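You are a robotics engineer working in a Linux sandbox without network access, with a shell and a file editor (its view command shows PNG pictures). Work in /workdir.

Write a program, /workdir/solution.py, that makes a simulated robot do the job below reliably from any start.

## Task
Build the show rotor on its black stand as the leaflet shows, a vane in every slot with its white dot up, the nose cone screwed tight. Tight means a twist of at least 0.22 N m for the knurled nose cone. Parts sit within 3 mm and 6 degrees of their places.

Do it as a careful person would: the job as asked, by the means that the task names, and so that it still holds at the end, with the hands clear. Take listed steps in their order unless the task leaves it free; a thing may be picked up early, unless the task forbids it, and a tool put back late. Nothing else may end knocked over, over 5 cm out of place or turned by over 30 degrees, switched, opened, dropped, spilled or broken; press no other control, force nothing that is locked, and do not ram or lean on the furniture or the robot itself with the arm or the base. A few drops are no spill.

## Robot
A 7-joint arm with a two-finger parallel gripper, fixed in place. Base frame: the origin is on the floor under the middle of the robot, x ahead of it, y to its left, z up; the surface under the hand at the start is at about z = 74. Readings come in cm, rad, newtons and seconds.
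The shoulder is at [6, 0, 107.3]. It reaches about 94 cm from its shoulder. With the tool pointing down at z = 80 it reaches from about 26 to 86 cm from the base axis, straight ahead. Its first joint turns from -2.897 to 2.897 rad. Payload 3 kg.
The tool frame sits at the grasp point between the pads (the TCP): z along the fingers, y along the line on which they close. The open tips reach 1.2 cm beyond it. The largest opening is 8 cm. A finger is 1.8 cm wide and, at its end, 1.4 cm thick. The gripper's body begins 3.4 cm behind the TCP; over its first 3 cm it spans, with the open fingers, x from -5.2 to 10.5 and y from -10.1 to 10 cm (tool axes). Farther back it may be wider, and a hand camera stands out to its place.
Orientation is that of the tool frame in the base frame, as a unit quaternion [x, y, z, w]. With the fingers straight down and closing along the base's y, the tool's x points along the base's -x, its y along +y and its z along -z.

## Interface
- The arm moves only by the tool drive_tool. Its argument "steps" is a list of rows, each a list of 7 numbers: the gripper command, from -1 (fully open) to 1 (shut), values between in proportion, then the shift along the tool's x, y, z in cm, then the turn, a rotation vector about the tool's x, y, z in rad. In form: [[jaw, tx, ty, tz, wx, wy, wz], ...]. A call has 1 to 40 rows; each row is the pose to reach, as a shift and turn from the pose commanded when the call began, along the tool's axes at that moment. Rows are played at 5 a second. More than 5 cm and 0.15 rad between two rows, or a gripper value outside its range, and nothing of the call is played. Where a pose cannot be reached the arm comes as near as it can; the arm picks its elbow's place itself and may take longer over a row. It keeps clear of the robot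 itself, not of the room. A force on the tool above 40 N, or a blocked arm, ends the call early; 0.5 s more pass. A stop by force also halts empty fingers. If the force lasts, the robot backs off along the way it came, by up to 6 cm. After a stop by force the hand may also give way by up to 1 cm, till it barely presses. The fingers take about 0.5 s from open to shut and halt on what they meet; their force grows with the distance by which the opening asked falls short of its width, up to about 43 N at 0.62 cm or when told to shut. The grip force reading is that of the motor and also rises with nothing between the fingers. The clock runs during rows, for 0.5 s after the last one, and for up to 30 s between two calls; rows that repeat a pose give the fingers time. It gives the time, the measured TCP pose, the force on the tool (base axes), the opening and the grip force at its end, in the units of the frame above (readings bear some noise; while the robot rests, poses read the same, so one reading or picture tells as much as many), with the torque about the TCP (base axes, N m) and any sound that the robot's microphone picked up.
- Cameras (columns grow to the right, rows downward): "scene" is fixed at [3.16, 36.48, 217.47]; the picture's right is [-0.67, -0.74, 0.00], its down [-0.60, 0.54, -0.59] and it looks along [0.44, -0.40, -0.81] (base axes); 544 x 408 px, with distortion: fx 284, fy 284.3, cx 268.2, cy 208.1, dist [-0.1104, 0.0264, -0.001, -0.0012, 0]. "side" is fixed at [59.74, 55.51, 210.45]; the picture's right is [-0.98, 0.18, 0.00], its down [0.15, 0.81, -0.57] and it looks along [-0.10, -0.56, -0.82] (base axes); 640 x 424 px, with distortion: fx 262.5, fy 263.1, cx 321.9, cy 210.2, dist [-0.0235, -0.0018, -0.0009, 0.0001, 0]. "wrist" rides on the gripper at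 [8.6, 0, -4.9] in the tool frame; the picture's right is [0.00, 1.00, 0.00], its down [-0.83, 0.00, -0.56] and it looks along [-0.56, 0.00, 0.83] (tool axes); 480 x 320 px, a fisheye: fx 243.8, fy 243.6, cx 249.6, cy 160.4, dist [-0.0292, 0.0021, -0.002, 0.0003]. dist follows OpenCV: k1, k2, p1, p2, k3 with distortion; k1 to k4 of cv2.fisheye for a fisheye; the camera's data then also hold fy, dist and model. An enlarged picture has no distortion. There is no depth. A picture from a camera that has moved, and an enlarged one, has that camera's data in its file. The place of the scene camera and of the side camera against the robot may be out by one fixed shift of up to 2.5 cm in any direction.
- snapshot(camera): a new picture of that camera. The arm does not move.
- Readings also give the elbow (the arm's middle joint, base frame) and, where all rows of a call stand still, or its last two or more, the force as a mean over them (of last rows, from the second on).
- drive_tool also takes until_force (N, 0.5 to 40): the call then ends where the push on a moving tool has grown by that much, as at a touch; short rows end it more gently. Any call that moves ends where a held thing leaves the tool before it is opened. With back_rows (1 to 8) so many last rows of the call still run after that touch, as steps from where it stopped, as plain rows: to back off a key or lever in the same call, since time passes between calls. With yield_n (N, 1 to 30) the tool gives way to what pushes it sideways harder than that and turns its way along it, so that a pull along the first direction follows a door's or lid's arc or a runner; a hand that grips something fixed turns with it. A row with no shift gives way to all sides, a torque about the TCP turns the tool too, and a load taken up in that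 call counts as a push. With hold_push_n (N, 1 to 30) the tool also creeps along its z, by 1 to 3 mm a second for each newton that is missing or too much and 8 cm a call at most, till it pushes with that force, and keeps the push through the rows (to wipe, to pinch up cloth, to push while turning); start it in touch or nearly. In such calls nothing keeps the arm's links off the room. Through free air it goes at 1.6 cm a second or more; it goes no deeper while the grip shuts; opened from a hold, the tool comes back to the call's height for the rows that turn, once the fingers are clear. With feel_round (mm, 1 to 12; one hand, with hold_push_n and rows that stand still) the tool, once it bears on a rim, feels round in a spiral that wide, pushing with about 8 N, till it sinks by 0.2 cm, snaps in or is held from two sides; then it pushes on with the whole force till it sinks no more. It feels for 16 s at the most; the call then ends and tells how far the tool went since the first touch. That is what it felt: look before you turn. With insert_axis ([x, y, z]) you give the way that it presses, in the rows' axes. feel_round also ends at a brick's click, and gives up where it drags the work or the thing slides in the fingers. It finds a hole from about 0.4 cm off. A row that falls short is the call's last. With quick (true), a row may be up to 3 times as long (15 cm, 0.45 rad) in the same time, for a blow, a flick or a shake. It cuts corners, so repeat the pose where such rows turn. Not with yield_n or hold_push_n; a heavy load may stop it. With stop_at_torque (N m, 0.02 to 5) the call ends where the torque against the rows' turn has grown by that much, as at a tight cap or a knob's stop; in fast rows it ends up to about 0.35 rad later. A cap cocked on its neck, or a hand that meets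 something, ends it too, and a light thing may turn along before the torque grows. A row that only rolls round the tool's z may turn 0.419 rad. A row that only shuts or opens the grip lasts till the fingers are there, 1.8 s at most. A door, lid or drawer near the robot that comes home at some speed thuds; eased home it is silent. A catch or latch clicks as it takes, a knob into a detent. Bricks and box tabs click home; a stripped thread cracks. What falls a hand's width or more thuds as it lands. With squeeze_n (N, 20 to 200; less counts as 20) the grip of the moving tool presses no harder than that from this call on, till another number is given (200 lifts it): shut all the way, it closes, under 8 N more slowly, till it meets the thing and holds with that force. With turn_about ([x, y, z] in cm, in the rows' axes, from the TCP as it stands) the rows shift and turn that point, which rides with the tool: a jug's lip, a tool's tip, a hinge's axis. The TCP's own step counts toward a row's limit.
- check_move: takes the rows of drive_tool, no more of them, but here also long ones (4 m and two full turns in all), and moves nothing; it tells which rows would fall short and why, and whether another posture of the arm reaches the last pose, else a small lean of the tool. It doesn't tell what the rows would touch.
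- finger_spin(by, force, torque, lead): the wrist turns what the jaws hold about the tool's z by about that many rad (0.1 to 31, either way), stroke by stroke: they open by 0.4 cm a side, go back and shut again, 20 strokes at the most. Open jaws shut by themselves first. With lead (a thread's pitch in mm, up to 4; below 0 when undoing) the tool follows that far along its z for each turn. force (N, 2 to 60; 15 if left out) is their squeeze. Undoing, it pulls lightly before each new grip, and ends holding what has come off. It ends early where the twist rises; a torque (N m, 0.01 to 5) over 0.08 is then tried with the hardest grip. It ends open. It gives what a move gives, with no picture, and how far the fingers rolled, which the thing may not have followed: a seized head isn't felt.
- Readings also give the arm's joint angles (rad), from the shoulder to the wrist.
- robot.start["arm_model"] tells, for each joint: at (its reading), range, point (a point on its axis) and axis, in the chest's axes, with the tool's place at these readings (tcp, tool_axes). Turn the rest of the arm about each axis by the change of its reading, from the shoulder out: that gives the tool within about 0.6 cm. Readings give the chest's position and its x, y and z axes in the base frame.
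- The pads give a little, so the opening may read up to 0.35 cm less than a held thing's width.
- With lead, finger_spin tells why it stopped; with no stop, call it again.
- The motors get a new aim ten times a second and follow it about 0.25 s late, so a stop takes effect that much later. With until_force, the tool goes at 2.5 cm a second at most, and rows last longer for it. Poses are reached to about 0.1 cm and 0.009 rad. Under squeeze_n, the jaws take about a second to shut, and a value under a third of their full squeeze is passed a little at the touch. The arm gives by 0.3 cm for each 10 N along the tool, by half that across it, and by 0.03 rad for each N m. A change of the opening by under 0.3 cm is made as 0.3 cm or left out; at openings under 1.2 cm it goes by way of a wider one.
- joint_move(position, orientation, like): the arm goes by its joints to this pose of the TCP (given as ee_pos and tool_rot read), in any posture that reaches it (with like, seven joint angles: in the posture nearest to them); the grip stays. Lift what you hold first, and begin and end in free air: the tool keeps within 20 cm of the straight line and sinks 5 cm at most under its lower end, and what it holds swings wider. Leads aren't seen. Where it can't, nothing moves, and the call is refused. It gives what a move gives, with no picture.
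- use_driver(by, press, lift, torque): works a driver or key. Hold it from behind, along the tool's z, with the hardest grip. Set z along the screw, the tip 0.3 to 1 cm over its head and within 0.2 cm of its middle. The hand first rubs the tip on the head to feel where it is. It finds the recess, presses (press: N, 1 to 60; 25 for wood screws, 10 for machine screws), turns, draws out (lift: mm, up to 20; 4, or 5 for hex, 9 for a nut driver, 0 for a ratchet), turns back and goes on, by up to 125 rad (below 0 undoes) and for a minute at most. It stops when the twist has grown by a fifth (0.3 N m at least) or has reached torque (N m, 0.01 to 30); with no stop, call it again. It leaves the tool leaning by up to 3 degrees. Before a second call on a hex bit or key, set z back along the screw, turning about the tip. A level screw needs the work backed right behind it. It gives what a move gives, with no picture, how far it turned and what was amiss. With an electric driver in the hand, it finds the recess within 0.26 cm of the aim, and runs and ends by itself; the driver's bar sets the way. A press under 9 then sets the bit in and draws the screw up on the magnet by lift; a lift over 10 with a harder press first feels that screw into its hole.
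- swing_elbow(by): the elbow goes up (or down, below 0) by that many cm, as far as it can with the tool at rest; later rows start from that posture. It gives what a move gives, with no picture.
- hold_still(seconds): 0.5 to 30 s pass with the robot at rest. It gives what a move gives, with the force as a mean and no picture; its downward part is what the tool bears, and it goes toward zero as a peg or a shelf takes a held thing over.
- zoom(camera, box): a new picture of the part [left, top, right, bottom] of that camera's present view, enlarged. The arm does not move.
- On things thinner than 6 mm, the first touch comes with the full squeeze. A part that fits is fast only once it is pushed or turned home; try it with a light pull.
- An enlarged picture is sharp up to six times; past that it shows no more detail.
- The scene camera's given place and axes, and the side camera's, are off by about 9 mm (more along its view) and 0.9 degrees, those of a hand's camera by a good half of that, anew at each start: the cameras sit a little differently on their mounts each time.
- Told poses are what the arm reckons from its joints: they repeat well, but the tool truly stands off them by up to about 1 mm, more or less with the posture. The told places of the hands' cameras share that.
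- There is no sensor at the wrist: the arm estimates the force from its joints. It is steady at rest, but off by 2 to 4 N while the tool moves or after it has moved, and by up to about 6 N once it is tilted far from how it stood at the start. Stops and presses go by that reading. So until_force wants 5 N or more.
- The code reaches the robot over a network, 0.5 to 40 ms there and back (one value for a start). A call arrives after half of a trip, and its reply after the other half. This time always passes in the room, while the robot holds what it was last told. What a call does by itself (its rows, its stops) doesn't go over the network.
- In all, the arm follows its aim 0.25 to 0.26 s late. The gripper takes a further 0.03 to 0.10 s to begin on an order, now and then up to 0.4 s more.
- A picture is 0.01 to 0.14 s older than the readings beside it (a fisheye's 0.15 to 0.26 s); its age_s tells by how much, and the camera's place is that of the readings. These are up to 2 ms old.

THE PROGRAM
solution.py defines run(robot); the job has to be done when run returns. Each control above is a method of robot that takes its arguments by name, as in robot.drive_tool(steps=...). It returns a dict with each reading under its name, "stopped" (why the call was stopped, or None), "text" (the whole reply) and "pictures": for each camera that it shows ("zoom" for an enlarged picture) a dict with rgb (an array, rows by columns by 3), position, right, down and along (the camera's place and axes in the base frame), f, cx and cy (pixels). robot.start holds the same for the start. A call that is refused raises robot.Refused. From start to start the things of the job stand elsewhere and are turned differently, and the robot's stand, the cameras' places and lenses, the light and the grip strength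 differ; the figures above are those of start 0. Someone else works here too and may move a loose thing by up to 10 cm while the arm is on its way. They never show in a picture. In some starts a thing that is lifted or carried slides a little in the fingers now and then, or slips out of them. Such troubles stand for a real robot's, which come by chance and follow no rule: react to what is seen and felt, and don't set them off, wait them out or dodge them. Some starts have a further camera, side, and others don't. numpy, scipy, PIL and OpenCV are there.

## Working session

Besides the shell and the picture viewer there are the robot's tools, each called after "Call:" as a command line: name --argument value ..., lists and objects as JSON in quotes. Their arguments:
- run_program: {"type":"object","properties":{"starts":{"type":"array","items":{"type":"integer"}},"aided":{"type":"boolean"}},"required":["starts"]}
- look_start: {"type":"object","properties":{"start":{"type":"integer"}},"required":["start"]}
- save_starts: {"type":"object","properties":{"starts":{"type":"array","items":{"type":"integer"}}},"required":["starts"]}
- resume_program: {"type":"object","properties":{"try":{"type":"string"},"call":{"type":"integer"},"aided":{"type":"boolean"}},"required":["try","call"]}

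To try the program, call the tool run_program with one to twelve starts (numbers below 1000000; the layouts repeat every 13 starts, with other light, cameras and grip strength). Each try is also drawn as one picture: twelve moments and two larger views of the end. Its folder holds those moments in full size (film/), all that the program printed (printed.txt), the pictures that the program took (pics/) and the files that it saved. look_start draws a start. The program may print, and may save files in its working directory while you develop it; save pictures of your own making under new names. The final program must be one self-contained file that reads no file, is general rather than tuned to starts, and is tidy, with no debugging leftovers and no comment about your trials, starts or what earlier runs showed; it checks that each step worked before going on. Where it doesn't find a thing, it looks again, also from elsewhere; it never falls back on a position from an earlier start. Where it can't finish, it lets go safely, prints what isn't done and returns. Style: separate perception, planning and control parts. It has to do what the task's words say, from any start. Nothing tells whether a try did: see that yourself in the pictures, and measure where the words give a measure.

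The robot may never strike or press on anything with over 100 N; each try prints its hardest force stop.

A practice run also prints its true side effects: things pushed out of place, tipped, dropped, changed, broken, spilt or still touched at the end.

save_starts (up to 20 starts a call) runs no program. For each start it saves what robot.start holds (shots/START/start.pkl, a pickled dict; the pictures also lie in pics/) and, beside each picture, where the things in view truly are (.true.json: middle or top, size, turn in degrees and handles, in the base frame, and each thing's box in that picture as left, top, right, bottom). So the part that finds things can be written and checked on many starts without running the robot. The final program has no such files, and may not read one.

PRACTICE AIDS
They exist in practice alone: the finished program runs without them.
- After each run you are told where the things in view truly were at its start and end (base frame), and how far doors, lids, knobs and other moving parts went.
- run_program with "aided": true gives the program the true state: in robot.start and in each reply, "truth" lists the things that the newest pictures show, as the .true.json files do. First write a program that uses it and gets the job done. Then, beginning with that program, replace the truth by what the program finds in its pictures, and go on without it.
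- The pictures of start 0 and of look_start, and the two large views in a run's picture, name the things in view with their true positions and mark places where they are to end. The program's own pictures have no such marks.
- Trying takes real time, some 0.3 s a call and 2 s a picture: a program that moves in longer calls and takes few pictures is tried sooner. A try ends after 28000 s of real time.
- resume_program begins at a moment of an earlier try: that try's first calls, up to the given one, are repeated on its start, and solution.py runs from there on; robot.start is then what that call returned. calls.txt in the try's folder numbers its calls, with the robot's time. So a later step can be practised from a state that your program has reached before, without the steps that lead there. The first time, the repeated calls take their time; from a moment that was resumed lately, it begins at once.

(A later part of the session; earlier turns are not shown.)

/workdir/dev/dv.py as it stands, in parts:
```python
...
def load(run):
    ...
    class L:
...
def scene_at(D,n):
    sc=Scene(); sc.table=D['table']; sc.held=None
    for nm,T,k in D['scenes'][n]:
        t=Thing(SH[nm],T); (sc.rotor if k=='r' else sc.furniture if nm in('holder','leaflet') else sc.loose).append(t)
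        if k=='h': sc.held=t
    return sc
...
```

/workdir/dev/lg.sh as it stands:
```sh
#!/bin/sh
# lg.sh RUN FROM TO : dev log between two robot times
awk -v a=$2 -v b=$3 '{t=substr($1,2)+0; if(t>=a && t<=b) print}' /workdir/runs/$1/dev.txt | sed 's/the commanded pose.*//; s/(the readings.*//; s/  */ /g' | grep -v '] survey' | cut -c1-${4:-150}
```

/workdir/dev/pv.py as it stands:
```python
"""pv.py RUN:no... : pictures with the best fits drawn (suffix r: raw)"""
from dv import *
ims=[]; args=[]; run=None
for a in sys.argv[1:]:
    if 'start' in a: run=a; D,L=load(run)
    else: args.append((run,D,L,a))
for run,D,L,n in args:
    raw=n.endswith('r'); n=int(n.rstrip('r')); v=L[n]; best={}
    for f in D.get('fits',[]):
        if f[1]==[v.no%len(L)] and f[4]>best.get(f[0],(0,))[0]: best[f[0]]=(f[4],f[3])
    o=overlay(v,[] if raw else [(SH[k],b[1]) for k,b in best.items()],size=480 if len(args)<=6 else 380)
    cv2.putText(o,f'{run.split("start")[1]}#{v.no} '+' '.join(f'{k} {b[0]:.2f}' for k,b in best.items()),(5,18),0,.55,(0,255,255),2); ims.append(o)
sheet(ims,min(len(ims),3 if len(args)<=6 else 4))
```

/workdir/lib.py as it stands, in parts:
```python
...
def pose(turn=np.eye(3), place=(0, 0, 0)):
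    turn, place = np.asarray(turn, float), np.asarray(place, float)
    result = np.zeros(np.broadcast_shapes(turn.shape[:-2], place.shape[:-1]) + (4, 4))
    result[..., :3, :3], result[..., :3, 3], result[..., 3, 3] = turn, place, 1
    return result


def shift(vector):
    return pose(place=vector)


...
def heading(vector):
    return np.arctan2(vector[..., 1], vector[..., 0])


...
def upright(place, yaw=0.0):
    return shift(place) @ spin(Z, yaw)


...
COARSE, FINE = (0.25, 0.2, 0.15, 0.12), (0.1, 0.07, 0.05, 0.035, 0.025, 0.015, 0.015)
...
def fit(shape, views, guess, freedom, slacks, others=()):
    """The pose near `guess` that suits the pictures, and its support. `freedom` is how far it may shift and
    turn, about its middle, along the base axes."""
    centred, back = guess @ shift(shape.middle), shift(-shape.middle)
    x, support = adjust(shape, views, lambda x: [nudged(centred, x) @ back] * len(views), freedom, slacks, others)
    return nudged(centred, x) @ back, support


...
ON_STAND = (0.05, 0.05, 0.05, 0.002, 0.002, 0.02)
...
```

View /workdir/v.png

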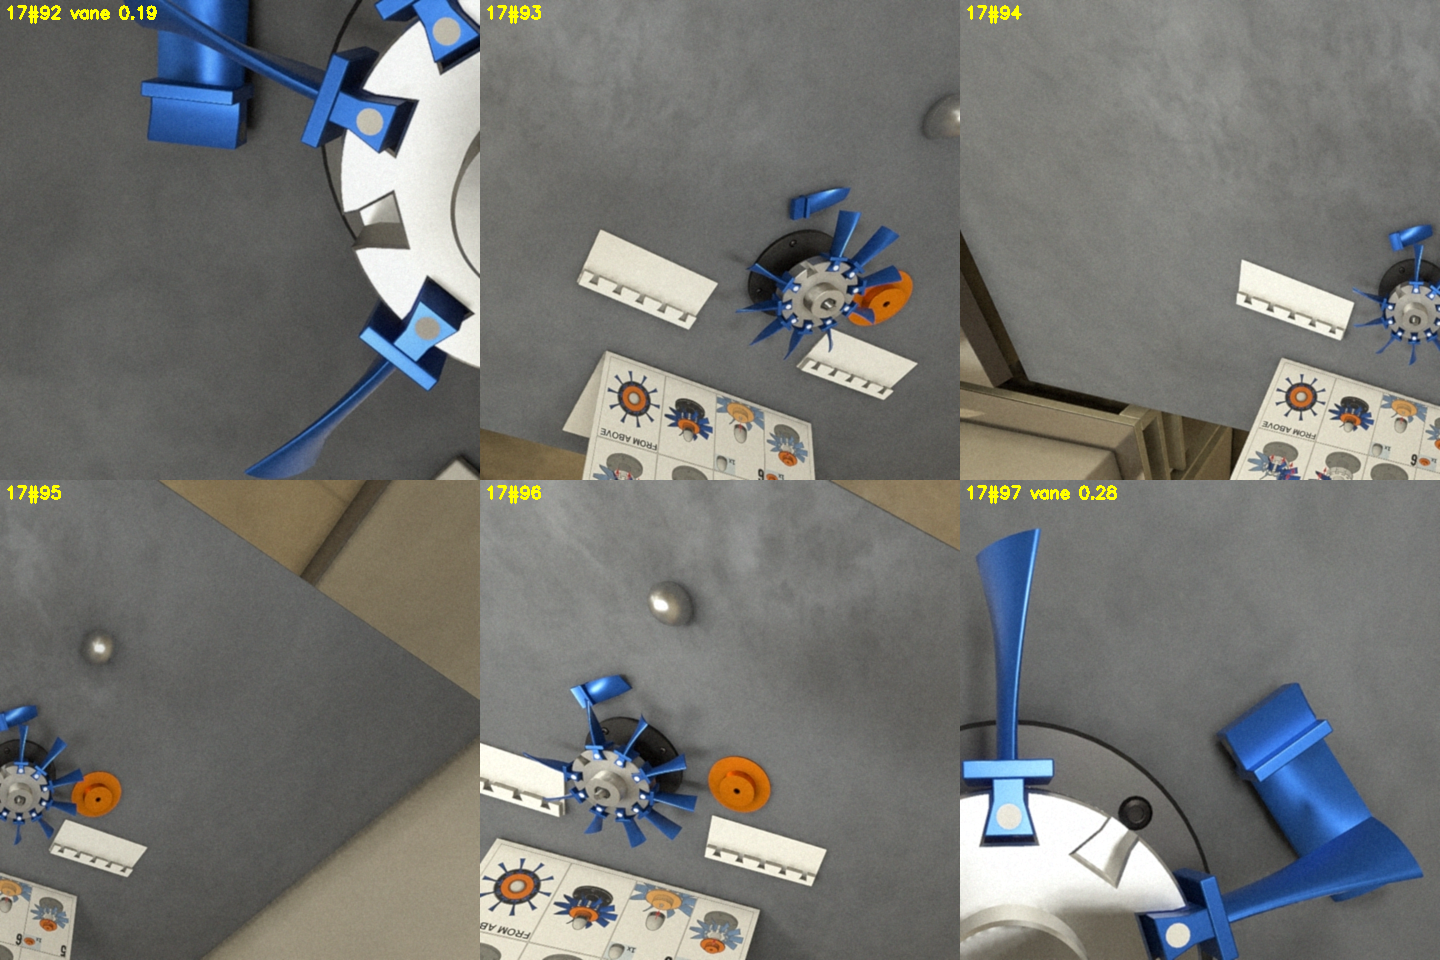

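```bash
cd /workdir && dev/lg.sh 015_start23 480 640; echo; dev/lg.sh 015_start25 350 470; python3 dev/pv.py 015_start23 109 115 122 124 125 126 015_start25 72 73 74 76 82 83r
```

```text
[482] #103 grip 3.01 -0.05 1.58 -5.0 -11.0 180.0 w 0.42 sup 0.71 z 7.13
[488] swing the held thing left the tool; 
[488] !! #103 the arm did not arrive (the held thing left the tool) <carry travel swing expect> 0.71
[492] #104 MOUNTED 8 NO sup 0.14>0.20(13)
[516] #109 inspect vane False 72.72 44.67 74.97 -90.0 0.0 -156.0 sup 0.26>0.40(20)
[516] !! #109 the vane is not where it was <pick approach inspect> 
[521] #110 MOUNTED 8 NO sup 0.15>0.22(13)
[542] #115 inspect vane False 72.47 44.67 74.97 -90.0 0.0 -156.0 sup 0.29>0.39(19)
[542] !! #115 the vane is not where it was <pick approach inspect> 
[548] #116 MOUNTED 8 NO sup 0.15>0.19(13)
[575] #123 inspect vane True 71.86 44.67 76.63 -89.1 15.1 -154.1 sup 0.26>0.60(19)
[575] grasp cost 5.1
[584] #124 inspect vane True 71.85 44.60 76.84 -89.9 16.1 -154.5 sup 0.67>0.67(19)
[584] grasp cost 4.1
[592] !! #125 the vane is not in the fingers as it should be <pick check_grip> 0.24>0.39(24)
[595] !! #126 the vane is not in the fingers as it should be <take_stock free_hand check_grip> 0.24>0.39(22)
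[595] set down
[602] !! #127 the vane is not in the fingers as it should be <set_down check_grip> 0.12>0.33(23)
[606] line stopped in row 8: the force on the tool changed by off [ 0.04 -0.04 0.89 -0. 0. 0. ] F [ 0.4 -0.1 1. ] T [0.01, -0.24, -0.13] q [ 1.18 0.91
[612] #128 MOUNTED 8 NO sup 0.13>0.19(13)
[638] #135 inspect vane True 30.98 48.16 73.99 -0.4 1.4 -116.8 sup 0.74

[352] #66 grip 2.95 -0.03 1.60 -5.1 -11.0 180.0 w 0.41 sup 0.72 z 7.04
[355] swing the held thing left the tool; 
[355] !! #66 the arm did not arrive (the held thing left the tool) <carry travel swing expect> 0.72
[361] #67 MOUNTED 6 NO sup 0.12>0.20(14)
[383] #72 inspect vane True 50.74 7.13 75.10 -89.9 3.0 0.4 sup 0.76
[383] grasp cost 5.9
[390] !! #73 the vane is not in the fingers as it should be <pick check_grip> 0.09>0.38(24)
[393] !! #74 the vane is not in the fingers as it should be <take_stock free_hand check_grip> 0.08>0.42(22)
[393] set down
[399] #75 grip 3.13 -0.63 1.00 2.2 19.9 -107.3 w 1.56 sup 0.34>0.60(22) z 4.89
[406] !! #76 the vane is not in the fingers as it should be <set_down check_grip> 0.44>0.44(22)
[410] line stopped in row 9: the force on the tool changed by off [-0.01 0. 0.03 0. -0. -0. ] F [-1.2 -0.8 0.4] T [0.05, -0.22, -0.15] q [ 0.34 0.38 0
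[417] #77 MOUNTED 6 NO sup 0.20>0.24(13)
[436] #82 inspect vane False 42.32 15.46 74.01 0.0 0.0 60.0 sup 0.20>0.38(14)
[436] !! #82 the vane is not where it was <pick approach inspect> 
[441] #83 MOUNTED 6 NO sup 0.26>0.28(13)
[466] #90 inspect vane True 79.96 18.53 74.07 0.2 1.0 -85.6 sup 0.81
[466] grasp cost 2.1
```

View /workdir/v.png

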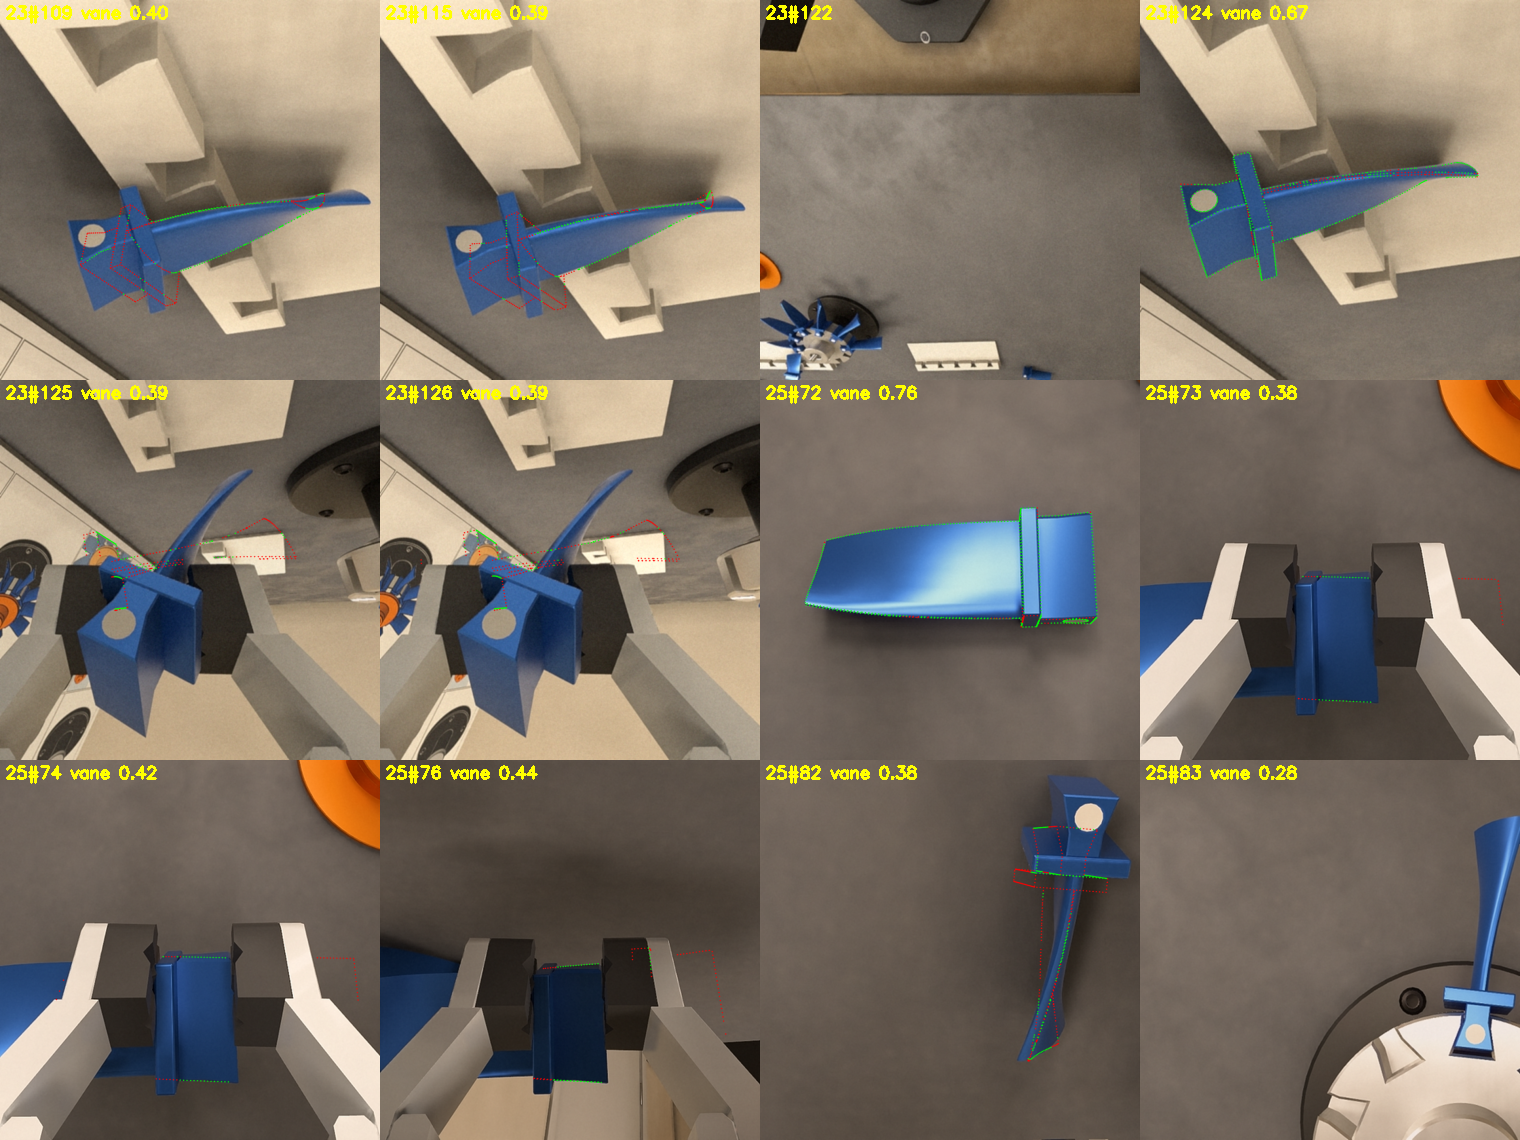

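```bash
cd /workdir && for d in runs/015_start*; do grep -h -B3 -E ' grip .* w [56]\.' $d/dev.txt | grep -E 'inspect vane| grip ' | sed "s|^|${d#runs/015_start} |" | cut -c1-120; done | head -70; dev/lg.sh 015_start20 205 345; dev/lg.sh 015_start16 105 120;  dev/lg.sh 015_start16 185 215
```

```text
15 [389]  #81 inspect vane True 66.75 48.78 75.25 89.1 2.1 143.6 sup 0.79
15 [397]  #82 grip 3.20 0.61 1.29 -179.0 78.7 -87.4 w 6.35 sup 0.78 z 8.11
15 [400]  #83 grip 3.19 0.62 1.30 178.0 77.7 -89.9 w 6.35 sup 0.74 z 5.06
15 [415]  #84 inspect vane True 40.92 28.15 74.90 90.4 2.6 79.8 sup 0.76
15 [422]  #85 grip 3.13 0.75 1.38 -0.8 -66.6 -86.8 w 6.33 sup 0.27>0.74(2) z 8.11
15 [428]  #86 grip 3.14 0.75 1.41 -1.7 -66.5 -86.0 w 6.33 sup 0.76 z 4.15
16 [404]  #87 inspect vane True 77.79 -9.85 74.05 -0.2 1.2 -9.1 sup 0.73
16 [412]  #88 grip 3.19 0.05 1.61 0.7 12.1 -90.0 w 6.36 sup 0.75 z 7.01
16 [418]  #89 grip 3.21 0.02 1.63 0.6 12.4 -89.4 w 6.36 sup 0.70 z 3.98
16 [461]  #97 inspect vane True 77.64 52.46 73.91 0.8 0.9 -73.7 sup 0.75
16 [469]  #98 grip 3.17 0.04 1.78 -0.7 -35.0 90.4 w 6.36 sup 0.77 z 7.03
16 [478]  #99 grip 3.18 0.03 1.77 -0.4 -35.3 90.0 w 6.36 sup 0.75 z 4.02
17 [184]  #41 inspect vane True 74.79 14.40 73.98 -0.1 1.5 -86.3 sup 0.66>0.67(19)
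17 [193]  #42 grip 3.21 -0.02 1.57 1.2 12.4 -88.4 w 6.36 sup 0.70 z 7.08
17 [200]  #43 grip 3.19 -0.06 1.58 1.4 12.8 -89.0 w 6.36 sup 0.68 z 4.00
18 [335]  #69 inspect vane True 74.34 -6.95 74.57 -92.0 -17.9 -174.6 sup 0.57>0.60(19)
18 [344]  #70 grip 3.77 -0.84 1.37 1.6 39.4 -64.8 w 5.26 sup 0.49>0.58(24) z 7.17
18 [356]  #71 grip 3.76 -0.80 1.39 1.5 38.8 -64.0 w 5.26 sup 0.62 z 4.18
18 [374]  #73 inspect vane True 40.89 28.08 76.41 -179.7 1.5 58.7 sup 0.74
18 [382]  #74 grip 3.13 -0.08 0.75 -177.3 47.9 92.2 w 6.36 sup 0.72 z 9.52
18 [388]  #75 grip 3.13 -0.07 0.72 -177.2 47.9 92.0 w 6.36 sup 0.74 z 5.51
18 [434]  #83 inspect vane True 45.02 27.67 75.08 -90.5 4.2 51.7 sup 0.69
18 [441]  #84 grip 3.19 -0.80 1.11 -0.3 -67.7 84.9 w 6.36 sup 0.26>0.65(24) z 8.20
18 [450]  #85 grip 3.20 -0.82 1.17 1.4 -67.9 83.5 w 6.36 sup 0.73 z 4.30
20 [437]  #112 inspect vane True 78.75 -31.40 74.07 -0.3 1.5 -80.4 sup 0.76
20 [445]  #113 grip 3.14 -0.08 0.73 -177.5 -13.0 89.8 w 6.35 sup 0.75>0.75(2) z 9.58
20 [452]  #114 grip 3.13 -0.10 0.73 -177.6 -13.0 90.2 w 6.35 sup 0.66 z 6.40
23 [332]  #75 inspect vane True 47.66 68.46 74.99 90.0 2.7 123.7 sup 0.72
23 [340]  #76 grip 3.15 0.65 1.10 -178.3 79.0 -85.2 w 6.37 sup 0.71 z 8.14
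23 [345]  #77 grip 3.13 0.64 1.10 -178.5 79.1 -85.2 w 6.37 sup 0.70 z 5.04
23 [360]  #78 inspect vane True 29.08 41.55 74.99 90.9 2.5 100.0 sup 0.74
23 [368]  #79 grip 3.20 0.80 1.34 -28.8 -64.2 -61.9 w 6.6 sup 0.43>0.67(24) z 8.09
23 [375]  #80 grip 3.18 0.82 1.36 -25.8 -63.8 -64.3 w 6.6 sup 0.71 z 5.01
23 [382]  #81 inspect vane True 26.36 43.66 75.13 91.2 2.4 40.1 sup 0.76
23 [389]  #82 grip 3.18 0.80 1.17 0.8 -65.8 -88.4 w 6.34 sup 0.72 z 8.07
23 [393]  #83 grip 3.17 0.81 1.18 -0.2 -66.8 -87.1 w 6.34 sup 0.77 z 4.21
23 [818]  #167 inspect vane True 26.68 45.27 74.98 90.7 2.5 6.6 sup 0.75
23 [825]  #168 grip 3.18 0.76 1.16 0.4 -66.0 -87.7 w 6.36 sup 0.74 z 8.07
23 [853]  #174 inspect vane True 17.59 44.78 75.07 91.1 2.4 38.2 sup 0.76
23 [861]  #175 grip 3.17 0.81 1.19 0.2 -66.9 -87.6 w 6.33 sup 0.73 z 8.07
23 [865]  #176 grip 3.18 0.81 1.21 -0.0 -66.9 -87.5 w 6.34 sup 0.79 z 4.24
25 [274]  #49 inspect vane True 49.58 10.32 75.10 90.9 2.6 60.2 sup 0.75
25 [274]  #50 inspect vane True 53.49 6.34 73.99 1.2 0.9 -0.4 sup 0.73
25 [282]  #51 grip 3.15 0.79 1.27 0.5 -66.6 -87.8 w 6.33 sup 0.74 z 8.05
25 [287]  #52 grip 3.15 0.79 1.31 0.5 -66.5 -87.8 w 6.33 sup 0.81 z 4.18
[205] #44 grip 2.93 -0.07 2.21 -6.5 -9.8 179.5 w 0.4 sup 0.78 z 9.98
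[207] #45 grip 2.93 -0.05 2.20 -6.6 -9.9 179.8 w 0.4 sup 0.81 z 7.85
[207] lined up: base 0.51 corr [-0.1 -0.03 -0.29 -0. 0. 0. ] q [-0.4 0.3 0. 2.4 -0.4 0.3 -2.8]
[209] line stopped in row 4: the force on the tool changed by off [ 0.01 0.02 1.68 0. -0. -0. ] F [-0.8 -1. 1.7] T [0.09, -0.04, 0.12] q [-0.35 0.35 0
[209] #46 grip 2.93 -0.06 2.21 -6.7 -9.5 179.6 w 0.4 sup 0.81 z 7.06
[211] #47 grip 2.93 -0.06 2.20 -6.5 -9.5 179.5 w 0.4 sup 0.78 z 9.55
[214] #48 grip 2.93 -0.07 2.21 -6.6 -9.5 179.5 w 0.4 sup 0.79 z 9.97
[216] #49 grip 2.93 -0.05 2.20 -6.6 -9.7 179.8 w 0.4 sup 0.79 z 7.83
[217] #50 grip 2.92 -0.07 2.21 -6.8 -9.5 179.6 w 0.4 sup 0.82 z 7.76
[217] lined up: base 0.70 corr [ 0.01 -0.02 -0.29 -0.01 0.01 0.01] q [-0.3 0.3 -0. 2.4 -0.4 0.3 -2.8]
[219] line stopped in row 5: the force on the tool changed by off [-0.02 0.02 1.67 -0. -0.01 -0. ] F [-1. -0.7 0.3] T [0.17, 0.04, 0.01] q [-0.3 0.35 
[219] #51 grip 2.86 -0.06 2.17 -6.6 -5.8 179.2 w 0.4 sup 0.79 z 7.13
[221] #52 grip 2.87 -0.07 2.16 -6.5 -5.7 179.2 w 0.4 sup 0.78 z 9.67
[224] #53 grip 2.87 -0.07 2.16 -6.5 -5.6 179.2 w 0.4 sup 0.78 z 10.00
[226] #54 grip 2.86 -0.04 2.17 -6.4 -6.1 179.7 w 0.4 sup 0.77 z 7.88
[226] lined up: base 0.60 corr [-0.08 0.04 -0.31 0. -0. -0. ] q [-0.3 0.3 0. 2.3 -0.3 0.4 -2.8]
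[227] line stopped in row 4: the force on the tool changed by off [ 0.04 -0.01 1.74 0. -0. 0. ] F [-1.4 -0.8 1.4] T [0.09, 0.0, 0.06] q [-0.35 0.36 0.
[227] #55 grip 2.90 -0.07 2.15 -6.6 -5.2 179.1 w 0.4 sup 0.80 z 7.12
[229] #56 grip 2.86 -0.07 2.17 -6.4 -5.6 179.2 w 0.4 sup 0.76 z 9.61
[229] !! #56 the vane does not go on <build persist mount lower> 0.76
[230] #57 grip 2.86 -0.07 2.17 -6.4 -5.6 179.2 w 0.4 sup 0.76 z 9.59
[230] set down
[237] #58 grip 2.74 -0.09 2.46 -6.5 -4.7 178.7 w 0.4 sup 0.79 z 3.75
[238] #59 grip 2.73 -0.10 2.47 -6.8 -4.6 178.7 w 0.4 sup 0.78 z 3.99
[246] #60 MOUNTED 4 NO sup 0.19>0.19(13)
[266] #65 inspect vane True 56.30 -39.37 74.08 0.4 1.7 71.0 sup 0.81
[272] !! #65 the fingers hold no vane <pick check_grip> 0.81
[276] #66 MOUNTED 4 NO sup 0.22>0.22(13)
[293] #71 inspect vane True 38.42 -17.86 73.90 0.5 1.8 -20.5 sup 0.78
[300] #72 grip 2.81 -0.00 1.69 -4.9 -9.5 179.7 w 0.43 sup 0.78 z 7.06
[306] #73 grip 2.82 -0.01 1.69 -5.0 -9.7 179.7 w 0.43 sup 0.77 z 9.99
[308] #74 grip 2.81 0.00 1.69 -5.1 -9.9 179.9 w 0.43 sup 0.78 z 7.84
[308] lined up: base 0.57 corr [-0.1 -0. -0.31 -0. -0. 0. ] q [-0.3 0.3 -0. 2.4 -0.3 0.3 -2.9]
[310] line stopped in row 5: the force on the tool changed by off [-0.02 -0.02 1.67 -0. 0. -0. ] F [-0.3 0. 0.5] T [0.0, 0.01, 0.04] q [-0.32 0.37 -0.
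[310] #75 grip 2.81 0.00 1.69 -5.1 -9.8 179.9 w 0.43 sup 0.77 z 7.01
[312] #76 grip 2.82 -0.00 1.68 -5.0 -9.7 179.7 w 0.43 sup 0.76 z 9.58
[315] #77 grip 2.82 -0.01 1.69 -5.1 -9.7 179.7 w 0.43 sup 0.77 z 10.01
[316] #78 grip 2.81 0.00 1.69 -5.2 -9.8 179.9 w 0.43 sup 0.78 z 7.90
[316] lined up: base 0.60 corr [-0.08 0.04 -0.33 0. 0. -0.01] q [-0.3 0.3 -0. 2.4 -0.3 0.3 -2.8]
[318] line stopped in row 4: the force on the tool changed by off [ 0.03 0.02 1.7 0. 0. -0. ] F [-0.5 -1.2 1. ] T [0.07, 0.05, -0.06] q [-0.34 0.37 -0
[318] #79 grip 2.81 0.01 1.69 -5.2 -9.8 179.9 w 0.43 sup 0.77 z 7.01
[320] #80 grip 2.82 -0.00 1.68 -5.0 -9.6 179.7 w 0.43 sup 0.75 z 9.58
[323] #81 grip 2.82 -0.01 1.68 -5.0 -9.6 179.7 w 0.43 sup 0.76 z 10.03
[325] #82 grip 2.81 0.00 1.69 -5.2 -9.7 179.8 w 0.43 sup 0.78 z 7.88
[325] lined up: base 0.60 corr [-0.11 0.03 -0.36 -0.01 -0. -0. ] q [-0.3 0.3 -0. 2.4 -0.3 0.3 -2.9]
[327] line stopped in row 5: the force on the tool changed by off [-0.01 0.08 1.64 -0.01 -0.01 0. ] F [-3.3 -1.8 4.8] T [0.16, -0.05, -0.02] q [-0.28 
[327] #83 grip 2.81 0.00 1.68 -5.3 -9.4 179.9 w 0.43 sup 0.76 z 6.96
[329] #84 grip 2.81 -0.00 1.68 -5.1 -9.3 179.7 w 0.43 sup 0.76 z 9.53
[329] !! #84 the vane does not go on <build persist mount lower> 0.76
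[330] #85 grip 2.81 -0.00 1.68 -5.1 -9.3 179.7 w 0.43 sup 0.75 z 9.52
[330] set down
[337] #86 grip 2.80 -0.00 1.69 -5.1 -9.1 179.7 w 0.43 sup 0.81 z 4.04
[108] #20 MOUNTED 1 -0.07 -0.04 0.01 0.0 0.0 0.2 sup 0.77
[112] #21 inspect vane True 59.47 29.39 74.09 0.3 1.0 156.1 sup 0.15>0.75(2)
[116] line stopped in row 3: the force on the tool changed by off [-0.42 0.13 2.03 0. 0. -0. ] F [-1. 0.2 1.2] T [-0.01, -0.19, -0.07] q [ 0.53 0.6 0.
[117] !! #21 the fingers met something <mount fetch pick> 
[186] #37 grip 3.00 -0.03 1.55 -4.0 -10.3 -179.7 w 0.42 sup 0.66 z 5.43
[190] #38 MOUNTED 3 -0.05 0.03 0.14 0.6 5.8 0.0 sup 0.70
[194] #39 inspect vane True 68.69 27.99 74.43 -0.0 1.6 131.7 sup 0.75
[194] #40 inspect vane True 70.22 35.82 74.43 0.9 1.5 179.7 sup 0.70
[194] grasp cost 2.7
[203] #41 grip 3.95 -0.26 2.46 -12.5 -28.5 -177.4 w 0.37 sup 0.26>0.74(2) z 5.92
[208] #42 grip 4.68 -0.47 2.78 -23.9 -46.7 -169.8 w 0.35 sup 0.22>0.69(8) z 8.17
[208] !! #42 the vane has turned in the fingers <persist mount lower carry> 0.22>0.69(8)
[210] #43 grip 4.69 -0.53 2.77 -24.7 -46.8 -169.8 w 0.35 sup 0.72 z 8.19
[210] set down
```

```bash
cd /workdir && dev/lg.sh 015_start20 345 420 | cut -c1-130; python3 dev/pv.py 015_start20 45 46r 78 83r 015_start16 21 39
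```

```text
[346] #87 MOUNTED 4 NO sup 0.31>0.32(13)
[368] #94 inspect vane True 38.48 -16.35 74.00 0.6 1.9 -19.9 sup 0.77
[375] #95 grip 2.90 -0.00 1.65 -5.0 -8.7 179.6 w 0.43 sup 0.76 z 7.16
[382] #96 grip 2.90 -0.00 1.65 -5.1 -9.0 179.6 w 0.43 sup 0.77 z 10.04
[384] #97 grip 2.89 0.00 1.66 -5.2 -9.2 179.8 w 0.43 sup 0.79 z 7.84
[385] #98 grip 2.89 0.00 1.65 -5.3 -9.2 179.8 w 0.43 sup 0.80 z 7.69
[385] lined up: base 0.71 corr [-0.04 0.03 -0.21 -0. -0. 0. ] q [-0.3 0.3 -0. 2.4 -0.3 0.3 -2.9]
[388] #99 grip 2.95 0.00 1.62 -5.5 -8.6 179.7 w 0.43 sup 0.72 z 5.34
[391] #100 MOUNTED 4 -0.10 0.02 0.18 0.7 6.9 -0.1 sup 0.72
[397] #101 inspect vane True 44.24 -3.93 74.00 0.7 1.8 -0.6 sup 0.77
[404] #102 grip 2.87 0.01 1.64 -4.8 -9.9 179.8 w 0.43 sup 0.71 z 7.08
[412] #103 grip 2.87 0.00 1.64 -4.8 -10.1 179.7 w 0.43 sup 0.79 z 10.03
[414] #104 grip 2.86 0.01 1.65 -4.9 -10.1 179.9 w 0.43 sup 0.80 z 7.89
[414] lined up: base 0.49 corr [-0.06 -0.01 -0.3 -0. 0. -0. ] q [-1.3 0.6 0.8 2.3 -0.9 0.4 -3.3]
[416] line stopped in row 4: the force on the tool changed by off [-0.01 -0.02 1.71 0.01 -0. 0. ] F [-1.9 -0.6 0.2] T [0.08, -0.2,
[416] #105 grip 2.89 0.01 1.63 -4.9 -9.7 179.8 w 0.43 sup 0.78 z 7.09
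[418] #106 grip 2.87 0.00 1.64 -4.8 -10.0 179.7 w 0.43 sup 0.79 z 9.61
[420] #107 grip 2.87 0.00 1.64 -4.9 -10.0 179.7 w 0.43 sup 0.80 z 9.99
```

View /workdir/v.png

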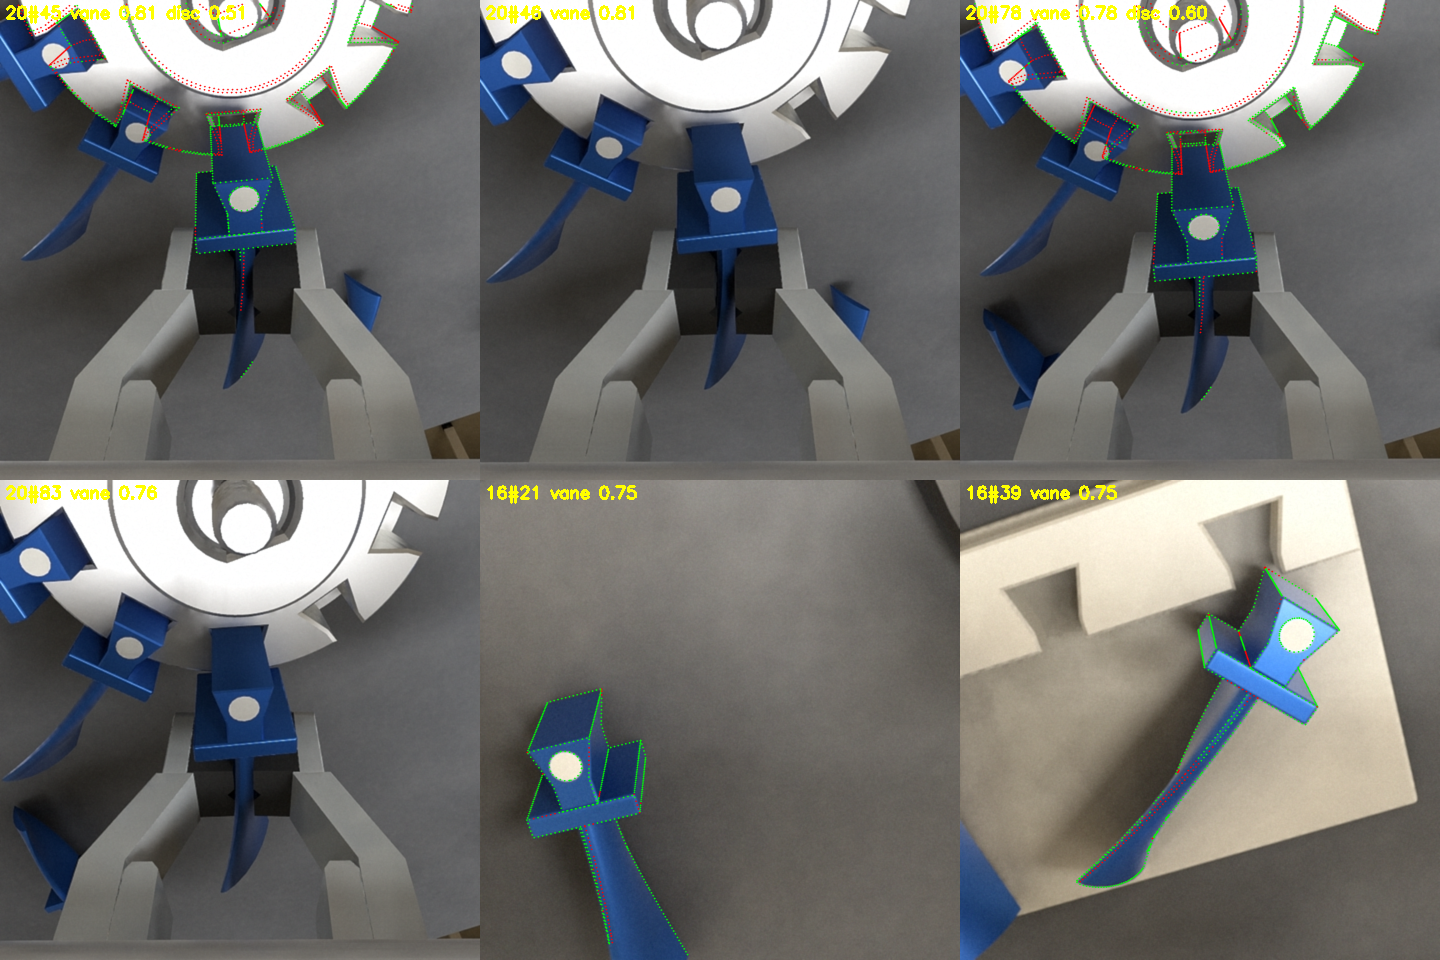

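```bash
cd /workdir && cat > dev/t31.py <<'EOF'
from dv import *
for s in map(int,sys.argv[1:]):
    run=f'015_start{s}'; D,L=load(run); out=[]
    for name,nos,guess,found,sup,free in D['fits']:
        if name=='disc' and tuple(free)==ON_STAND:
            n=nos[0]; sc=scene_at(D,n); v=L[n]
            if sc.held is None or sc.held.shape is not VANE: continue
            base=sc.rotor[1]; others=[o for o in sc.rotor if o is not base]+[sc.held]
            R=upright((0,0,0),heading(sc.held.pose[:3,0]))[:3,:3]
            res=[]
            for dx in (0,-.12,.12):
                f,su=fit(DISC,[v],shift(R[:,0]*dx)@base.pose,ON_STAND,FINE,others); res.append((su,f))
            su,f=max(res,key=lambda r:r[0])
            d=lambda T:'%5.2f %5.2f %5.2f'%tuple(R.T@(T[:3,3]-base.pose[:3,3]))
            out.append(f'{n}: {d(found)} s{sup:.2f}'+(f' -> {d(f)} s{su:.2f}' if su>sup+.03 else ''))
    print(s,' | '.join(out))
EOF
cd dev; (python3 t31.py 20 14 15 16 17 18 > /tmp/a.txt &  python3 t31.py 19 21 22 23 24 25 > /tmp/b.txt; wait); cat /tmp/a.txt /tmp/b.txt; grep -c 'line stopped in row [3-6]: the force on the tool changed by off \[[- 0-9.]* 1\.[5-9]' ../runs/015_start*/dev.txt
```

```text
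20 28:  0.13  0.06 -0.02 s0.75 | 32:  0.13  0.04  0.00 s0.75 | 38:  0.13  0.03  0.07 s0.59 ->  0.20  0.03 -0.01 s0.68 | 39:  0.20  0.03 -0.04 s0.73 | 45:  0.14  0.03  0.06 s0.51 ->  0.23  0.04 -0.04 s0.62 | 49:  0.13  0.00 -0.00 s0.65 | 50:  0.18 -0.01 -0.03 s0.70 | 54:  0.10  0.01  0.07 s0.60 ->  0.18  0.00 -0.01 s0.67 | 74:  0.12 -0.00  0.04 s0.57 ->  0.19 -0.00 -0.03 s0.65 | 78:  0.13  0.05  0.06 s0.60 ->  0.20  0.05 -0.00 s0.64 | 82:  0.12 -0.02  0.02 s0.60 ->  0.17 -0.02 -0.02 s0.65 | 97:  0.12  0.03 -0.07 s0.71 | 98:  0.16  0.01  0.01 s0.71 | 104:  0.12 -0.01  0.08 s0.49 ->  0.21 -0.01  0.01 s0.64 | 108:  0.13 -0.00  0.06 s0.52 ->  0.20 -0.00 -0.00 s0.63 | 109:  0.19 -0.03  0.00 s0.68 | 119:  0.11 -0.05  0.07 s0.58 ->  0.17 -0.06  0.01 s0.62 | 120:  0.15 -0.05  0.01 s0.67 | 127:  0.10 -0.07  0.02 s0.67 | 128:  0.12 -0.09  0.02 s0.72 | 138:  0.04 -0.06  0.02 s0.79 | 144: -0.01  0.03  0.02 s0.79 | 150:  0.04  0.06  0.02 s0.78 | 151:  0.10  0.10  0.03 s0.76 | 161:  0.12  0.11  0.01 s0.61 | 162:  0.14  0.07  0.02 s0.74
14 29:  0.14 -0.08 -0.06 s0.85 | 30:  0.14 -0.07 -0.08 s0.88 | 36:  0.07 -0.09 -0.00 s0.56 ->  0.14 -0.10 -0.07 s0.62 | 37:  0.15 -0.08 -0.09 s0.81 | 43:  0.03 -0.13  0.01 s0.59 | 44:  0.09 -0.13 -0.04 s0.73 | 48:  0.02 -0.13 -0.00 s0.58 | 49:  0.07 -0.14 -0.03 s0.74 | 53:  0.04 -0.14  0.01 s0.48 | 54:  0.09 -0.14 -0.03 s0.73 | 60:  0.04 -0.14  0.01 s0.36 ->  0.12 -0.12  0.01 s0.39 | 61:  0.01 -0.16 -0.00 s0.85 | 67: -0.00 -0.14 -0.08 s0.55 | 68:  0.01 -0.15 -0.03 s0.83 | 74:  0.01 -0.09 -0.13 s0.61 | 75: -0.02 -0.11 -0.04 s0.85 | 82: -0.05 -0.03 -0.07 s0.73 | 88: -0.01  0.00 -0.06 s0.83 | 94:  0.04  0.02 -0.07 s0.79 | 95:  0.05  0.02 -0.10 s0.80 | 101:  0.09  0.00 -0.09 s0.75
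15 30:  0.03  0.01 -0.01 s0.83 | 36:  0.06 -0.02 -0.01 s0.82 | 42:  0.05 -0.04  0.01 s0.82 | 48:  0.04 -0.02  0.00 s0.81 | 52:  0.01 -0.04  0.01 s0.80 | 58:  0.03 -0.01 -0.06 s0.82 | 64:  0.05 -0.01 -0.00 s0.81 | 71:  0.05 -0.01 -0.06 s0.79 | 78:  0.03 -0.04 -0.02 s0.78 | 90: -0.02 -0.03  0.01 s0.79 | 96:  0.04  0.00  0.00 s0.78
16 30:  0.02 -0.00 -0.00 s0.75 | 36:  0.05  0.01  0.01 s0.79 | 53:  0.03  0.01  0.04 s0.78 | 59:  0.02 -0.01 -0.04 s0.75 | 65: -0.02 -0.02 -0.02 s0.75 | 71: -0.04  0.02 -0.03 s0.76 | 77: -0.06  0.05 -0.02 s0.74 | 83: -0.04  0.08 -0.01 s0.72 | 84: -0.03  0.08 -0.04 s0.73 | 93: -0.02  0.09 -0.01 s0.73 | 94:  0.01  0.11 -0.01 s0.74 | 103:  0.07  0.09  0.02 s0.70
17 27:  0.09 -0.07 -0.02 s0.75 | 34:  0.02 -0.03  0.01 s0.72 | 38: -0.02 -0.03 -0.03 s0.71 | 47: -0.00  0.03 -0.00 s0.72 | 53: -0.02  0.04 -0.04 s0.73 | 59:  0.03  0.03 -0.04 s0.76 | 65:  0.04  0.03 -0.04 s0.68 | 71:  0.07 -0.03 -0.04 s0.70 | 77:  0.07 -0.06 -0.03 s0.78 | 83:  0.05 -0.07 -0.03 s0.76
18 40: -0.05 -0.06 -0.09 s0.80 | 46: -0.01 -0.09 -0.03 s0.82 | 47: -0.01 -0.11 -0.04 s0.83 | 53: -0.03 -0.13 -0.04 s0.79 | 59: -0.04 -0.14 -0.04 s0.66 -> -0.06 -0.15 -0.01 s0.76 | 89: -0.09 -0.09 -0.01 s0.75 | 90: -0.08 -0.07 -0.02 s0.75 | 96: -0.13 -0.08 -0.02 s0.72 | 109: -0.09 -0.04  0.05 s0.74 | 115: -0.05 -0.02 -0.01 s0.74 | 121: -0.04 -0.02 -0.01 s0.75 | 127: -0.05 -0.06 -0.05 s0.79
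19 22:  0.07  0.01 -0.00 s0.72 | 28:  0.10 -0.06 -0.01 s0.66 ->  0.11 -0.06 -0.03 s0.71 | 29:  0.12 -0.05 -0.01 s0.76 | 35:  0.10 -0.11 -0.04 s0.74 ->  0.10 -0.11 -0.05 s0.78 | 36:  0.09 -0.13  0.01 s0.77 | 42:  0.08 -0.15 -0.01 s0.47 ->  0.12 -0.17 -0.05 s0.55 | 43:  0.13 -0.21 -0.06 s0.59 | 49:  0.03 -0.19 -0.02 s0.44 | 50:  0.05 -0.21 -0.01 s0.77 | 59:  0.03 -0.16 -0.10 s0.52 | 60: -0.02 -0.23 -0.02 s0.77 | 61: -0.02 -0.24 -0.02 s0.76 | 67: -0.11 -0.13 -0.07 s0.46 -> -0.17 -0.17 -0.02 s0.62 | 73: -0.15 -0.09 -0.03 s0.71 | 74: -0.15 -0.10 -0.01 s0.73 | 83: -0.08 -0.00 -0.03 s0.74 | 84: -0.09 -0.02 -0.03 s0.73 | 90: -0.05  0.03  0.03 s0.65 | 91: -0.03  0.03 -0.02 s0.71
21 24:  0.01 -0.07  0.01 s0.20 ->  0.12 -0.09  0.02 s0.25 | 30:  0.04 -0.10 -0.10 s0.34 | 36: -0.03 -0.06 -0.03 s0.34 -> -0.09 -0.08 -0.06 s0.37 | 40: -0.02 -0.02 -0.00 s0.31 -> -0.10 -0.07 -0.04 s0.36 | 44: -0.03 -0.04 -0.01 s0.28 -> -0.11 -0.05 -0.04 s0.34 | 51: -0.04 -0.18 -0.04 s0.55 | 52: -0.07 -0.25 -0.01 s0.81 | 58: -0.05 -0.13 -0.05 s0.41 -> -0.13 -0.16  0.02 s0.61 | 59: -0.11 -0.21  0.00 s0.80 | 65: -0.03 -0.12 -0.10 s0.49 -> -0.11 -0.14 -0.02 s0.63 | 66: -0.09 -0.17 -0.03 s0.78 | 67: -0.05 -0.16 -0.02 s0.79 | 74: -0.05 -0.09 -0.00 s0.66 | 75: -0.04 -0.09 -0.03 s0.83 | 76: -0.03 -0.13 -0.00 s0.82 | 82: -0.02 -0.08 -0.01 s0.66 | 83: -0.01 -0.09 -0.01 s0.82 | 89:  0.02 -0.08  0.07 s0.57 ->  0.09 -0.10 -0.01 s0.63 | 90:  0.10 -0.11 -0.01 s0.79 | 96:  0.06 -0.12  0.01 s0.45 | 97:  0.10 -0.16 -0.00 s0.81
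22 30:  0.02 -0.01 -0.01 s0.81 | 36:  0.01 -0.07  0.00 s0.82 | 42: -0.01 -0.10 -0.01 s0.81 | 48: -0.01 -0.08  0.01 s0.82 | 49: -0.03 -0.08 -0.00 s0.82 | 55: -0.06 -0.09 -0.01 s0.79 | 61: -0.08 -0.04 -0.01 s0.80 | 67: -0.08 -0.02 -0.00 s0.67 -> -0.08 -0.01  0.00 s0.76 | 73: -0.04  0.00 -0.01 s0.82 | 79: -0.01  0.01  0.00 s0.80 | 83: -0.03  0.03 -0.03 s0.79 | 84: -0.02 -0.00  0.01 s0.79 | 88: -0.02 -0.01 -0.02 s0.78 | 94: -0.03 -0.01 -0.03 s0.74
23 44: -0.03  0.01 -0.03 s0.77 | 48: -0.05 -0.00 -0.04 s0.79 | 54: -0.07 -0.01 -0.02 s0.80 | 60: -0.08 -0.01 -0.08 s0.80 | 64: -0.12  0.01 -0.04 s0.78 | 65: -0.09 -0.03 -0.05 s0.79 | 71: -0.11  0.01 -0.07 s0.76 | 72: -0.11  0.03 -0.07 s0.79 | 87: -0.12  0.04 -0.08 s0.75 | 91: -0.15  0.03 -0.07 s0.76 | 92: -0.15  0.02 -0.06 s0.76 | 98: -0.11  0.06 -0.04 s0.65 -> -0.12  0.06 -0.04 s0.69 | 99: -0.12  0.06 -0.08 s0.75 | 138: -0.08  0.08 -0.09 s0.73 | 139: -0.06  0.09 -0.04 s0.73 | 148: -0.01  0.09 -0.04 s0.76 | 149: -0.02  0.11 -0.05 s0.77 | 155:  0.01  0.05  0.01 s0.71 | 180: -0.09 -0.05 -0.02 s0.70 | 184: -0.00  0.02 -0.03 s0.73
24 33: -0.01  0.01  0.01 s0.81 | 39:  0.02 -0.00  0.02 s0.78 | 48:  0.01 -0.00  0.03 s0.80 | 54: -0.01  0.01  0.04 s0.80 | 60: -0.02  0.04  0.02 s0.78 | 69: -0.04 -0.01  0.03 s0.78 | 75: -0.08  0.02  0.01 s0.86 | 81: -0.01  0.06  0.02 s0.84 | 87: -0.01  0.02  0.01 s0.82 | 99: -0.03  0.01  0.02 s0.76
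25 40: -0.06 -0.03 -0.02 s0.84 | 46: -0.06 -0.00 -0.03 s0.86 | 56: -0.09  0.02 -0.02 s0.85 | 62: -0.05  0.05 -0.04 s0.83 | 93: -0.03  0.05 -0.05 s0.80 | 100: -0.04  0.04 -0.03 s0.84 | 113: -0.01  0.04 -0.03 s0.77 | 119: -0.01  0.02 -0.00 s0.82 | 125: -0.01 -0.02 -0.03 s0.81 | 131: -0.05 -0.03 -0.01 s0.77
../runs/015_start14/dev.txt:2
../runs/015_start15/dev.txt:1
../runs/015_start16/dev.txt:0
../runs/015_start17/dev.txt:1
../runs/015_start18/dev.txt:0
../runs/015_start19/dev.txt:0
../runs/015_start20/dev.txt:8
../runs/015_start21/dev.txt:2
../runs/015_start22/dev.txt:2
../runs/015_start23/dev.txt:4
../runs/015_start24/dev.txt:0
../runs/015_start25/dev.txt:0
```

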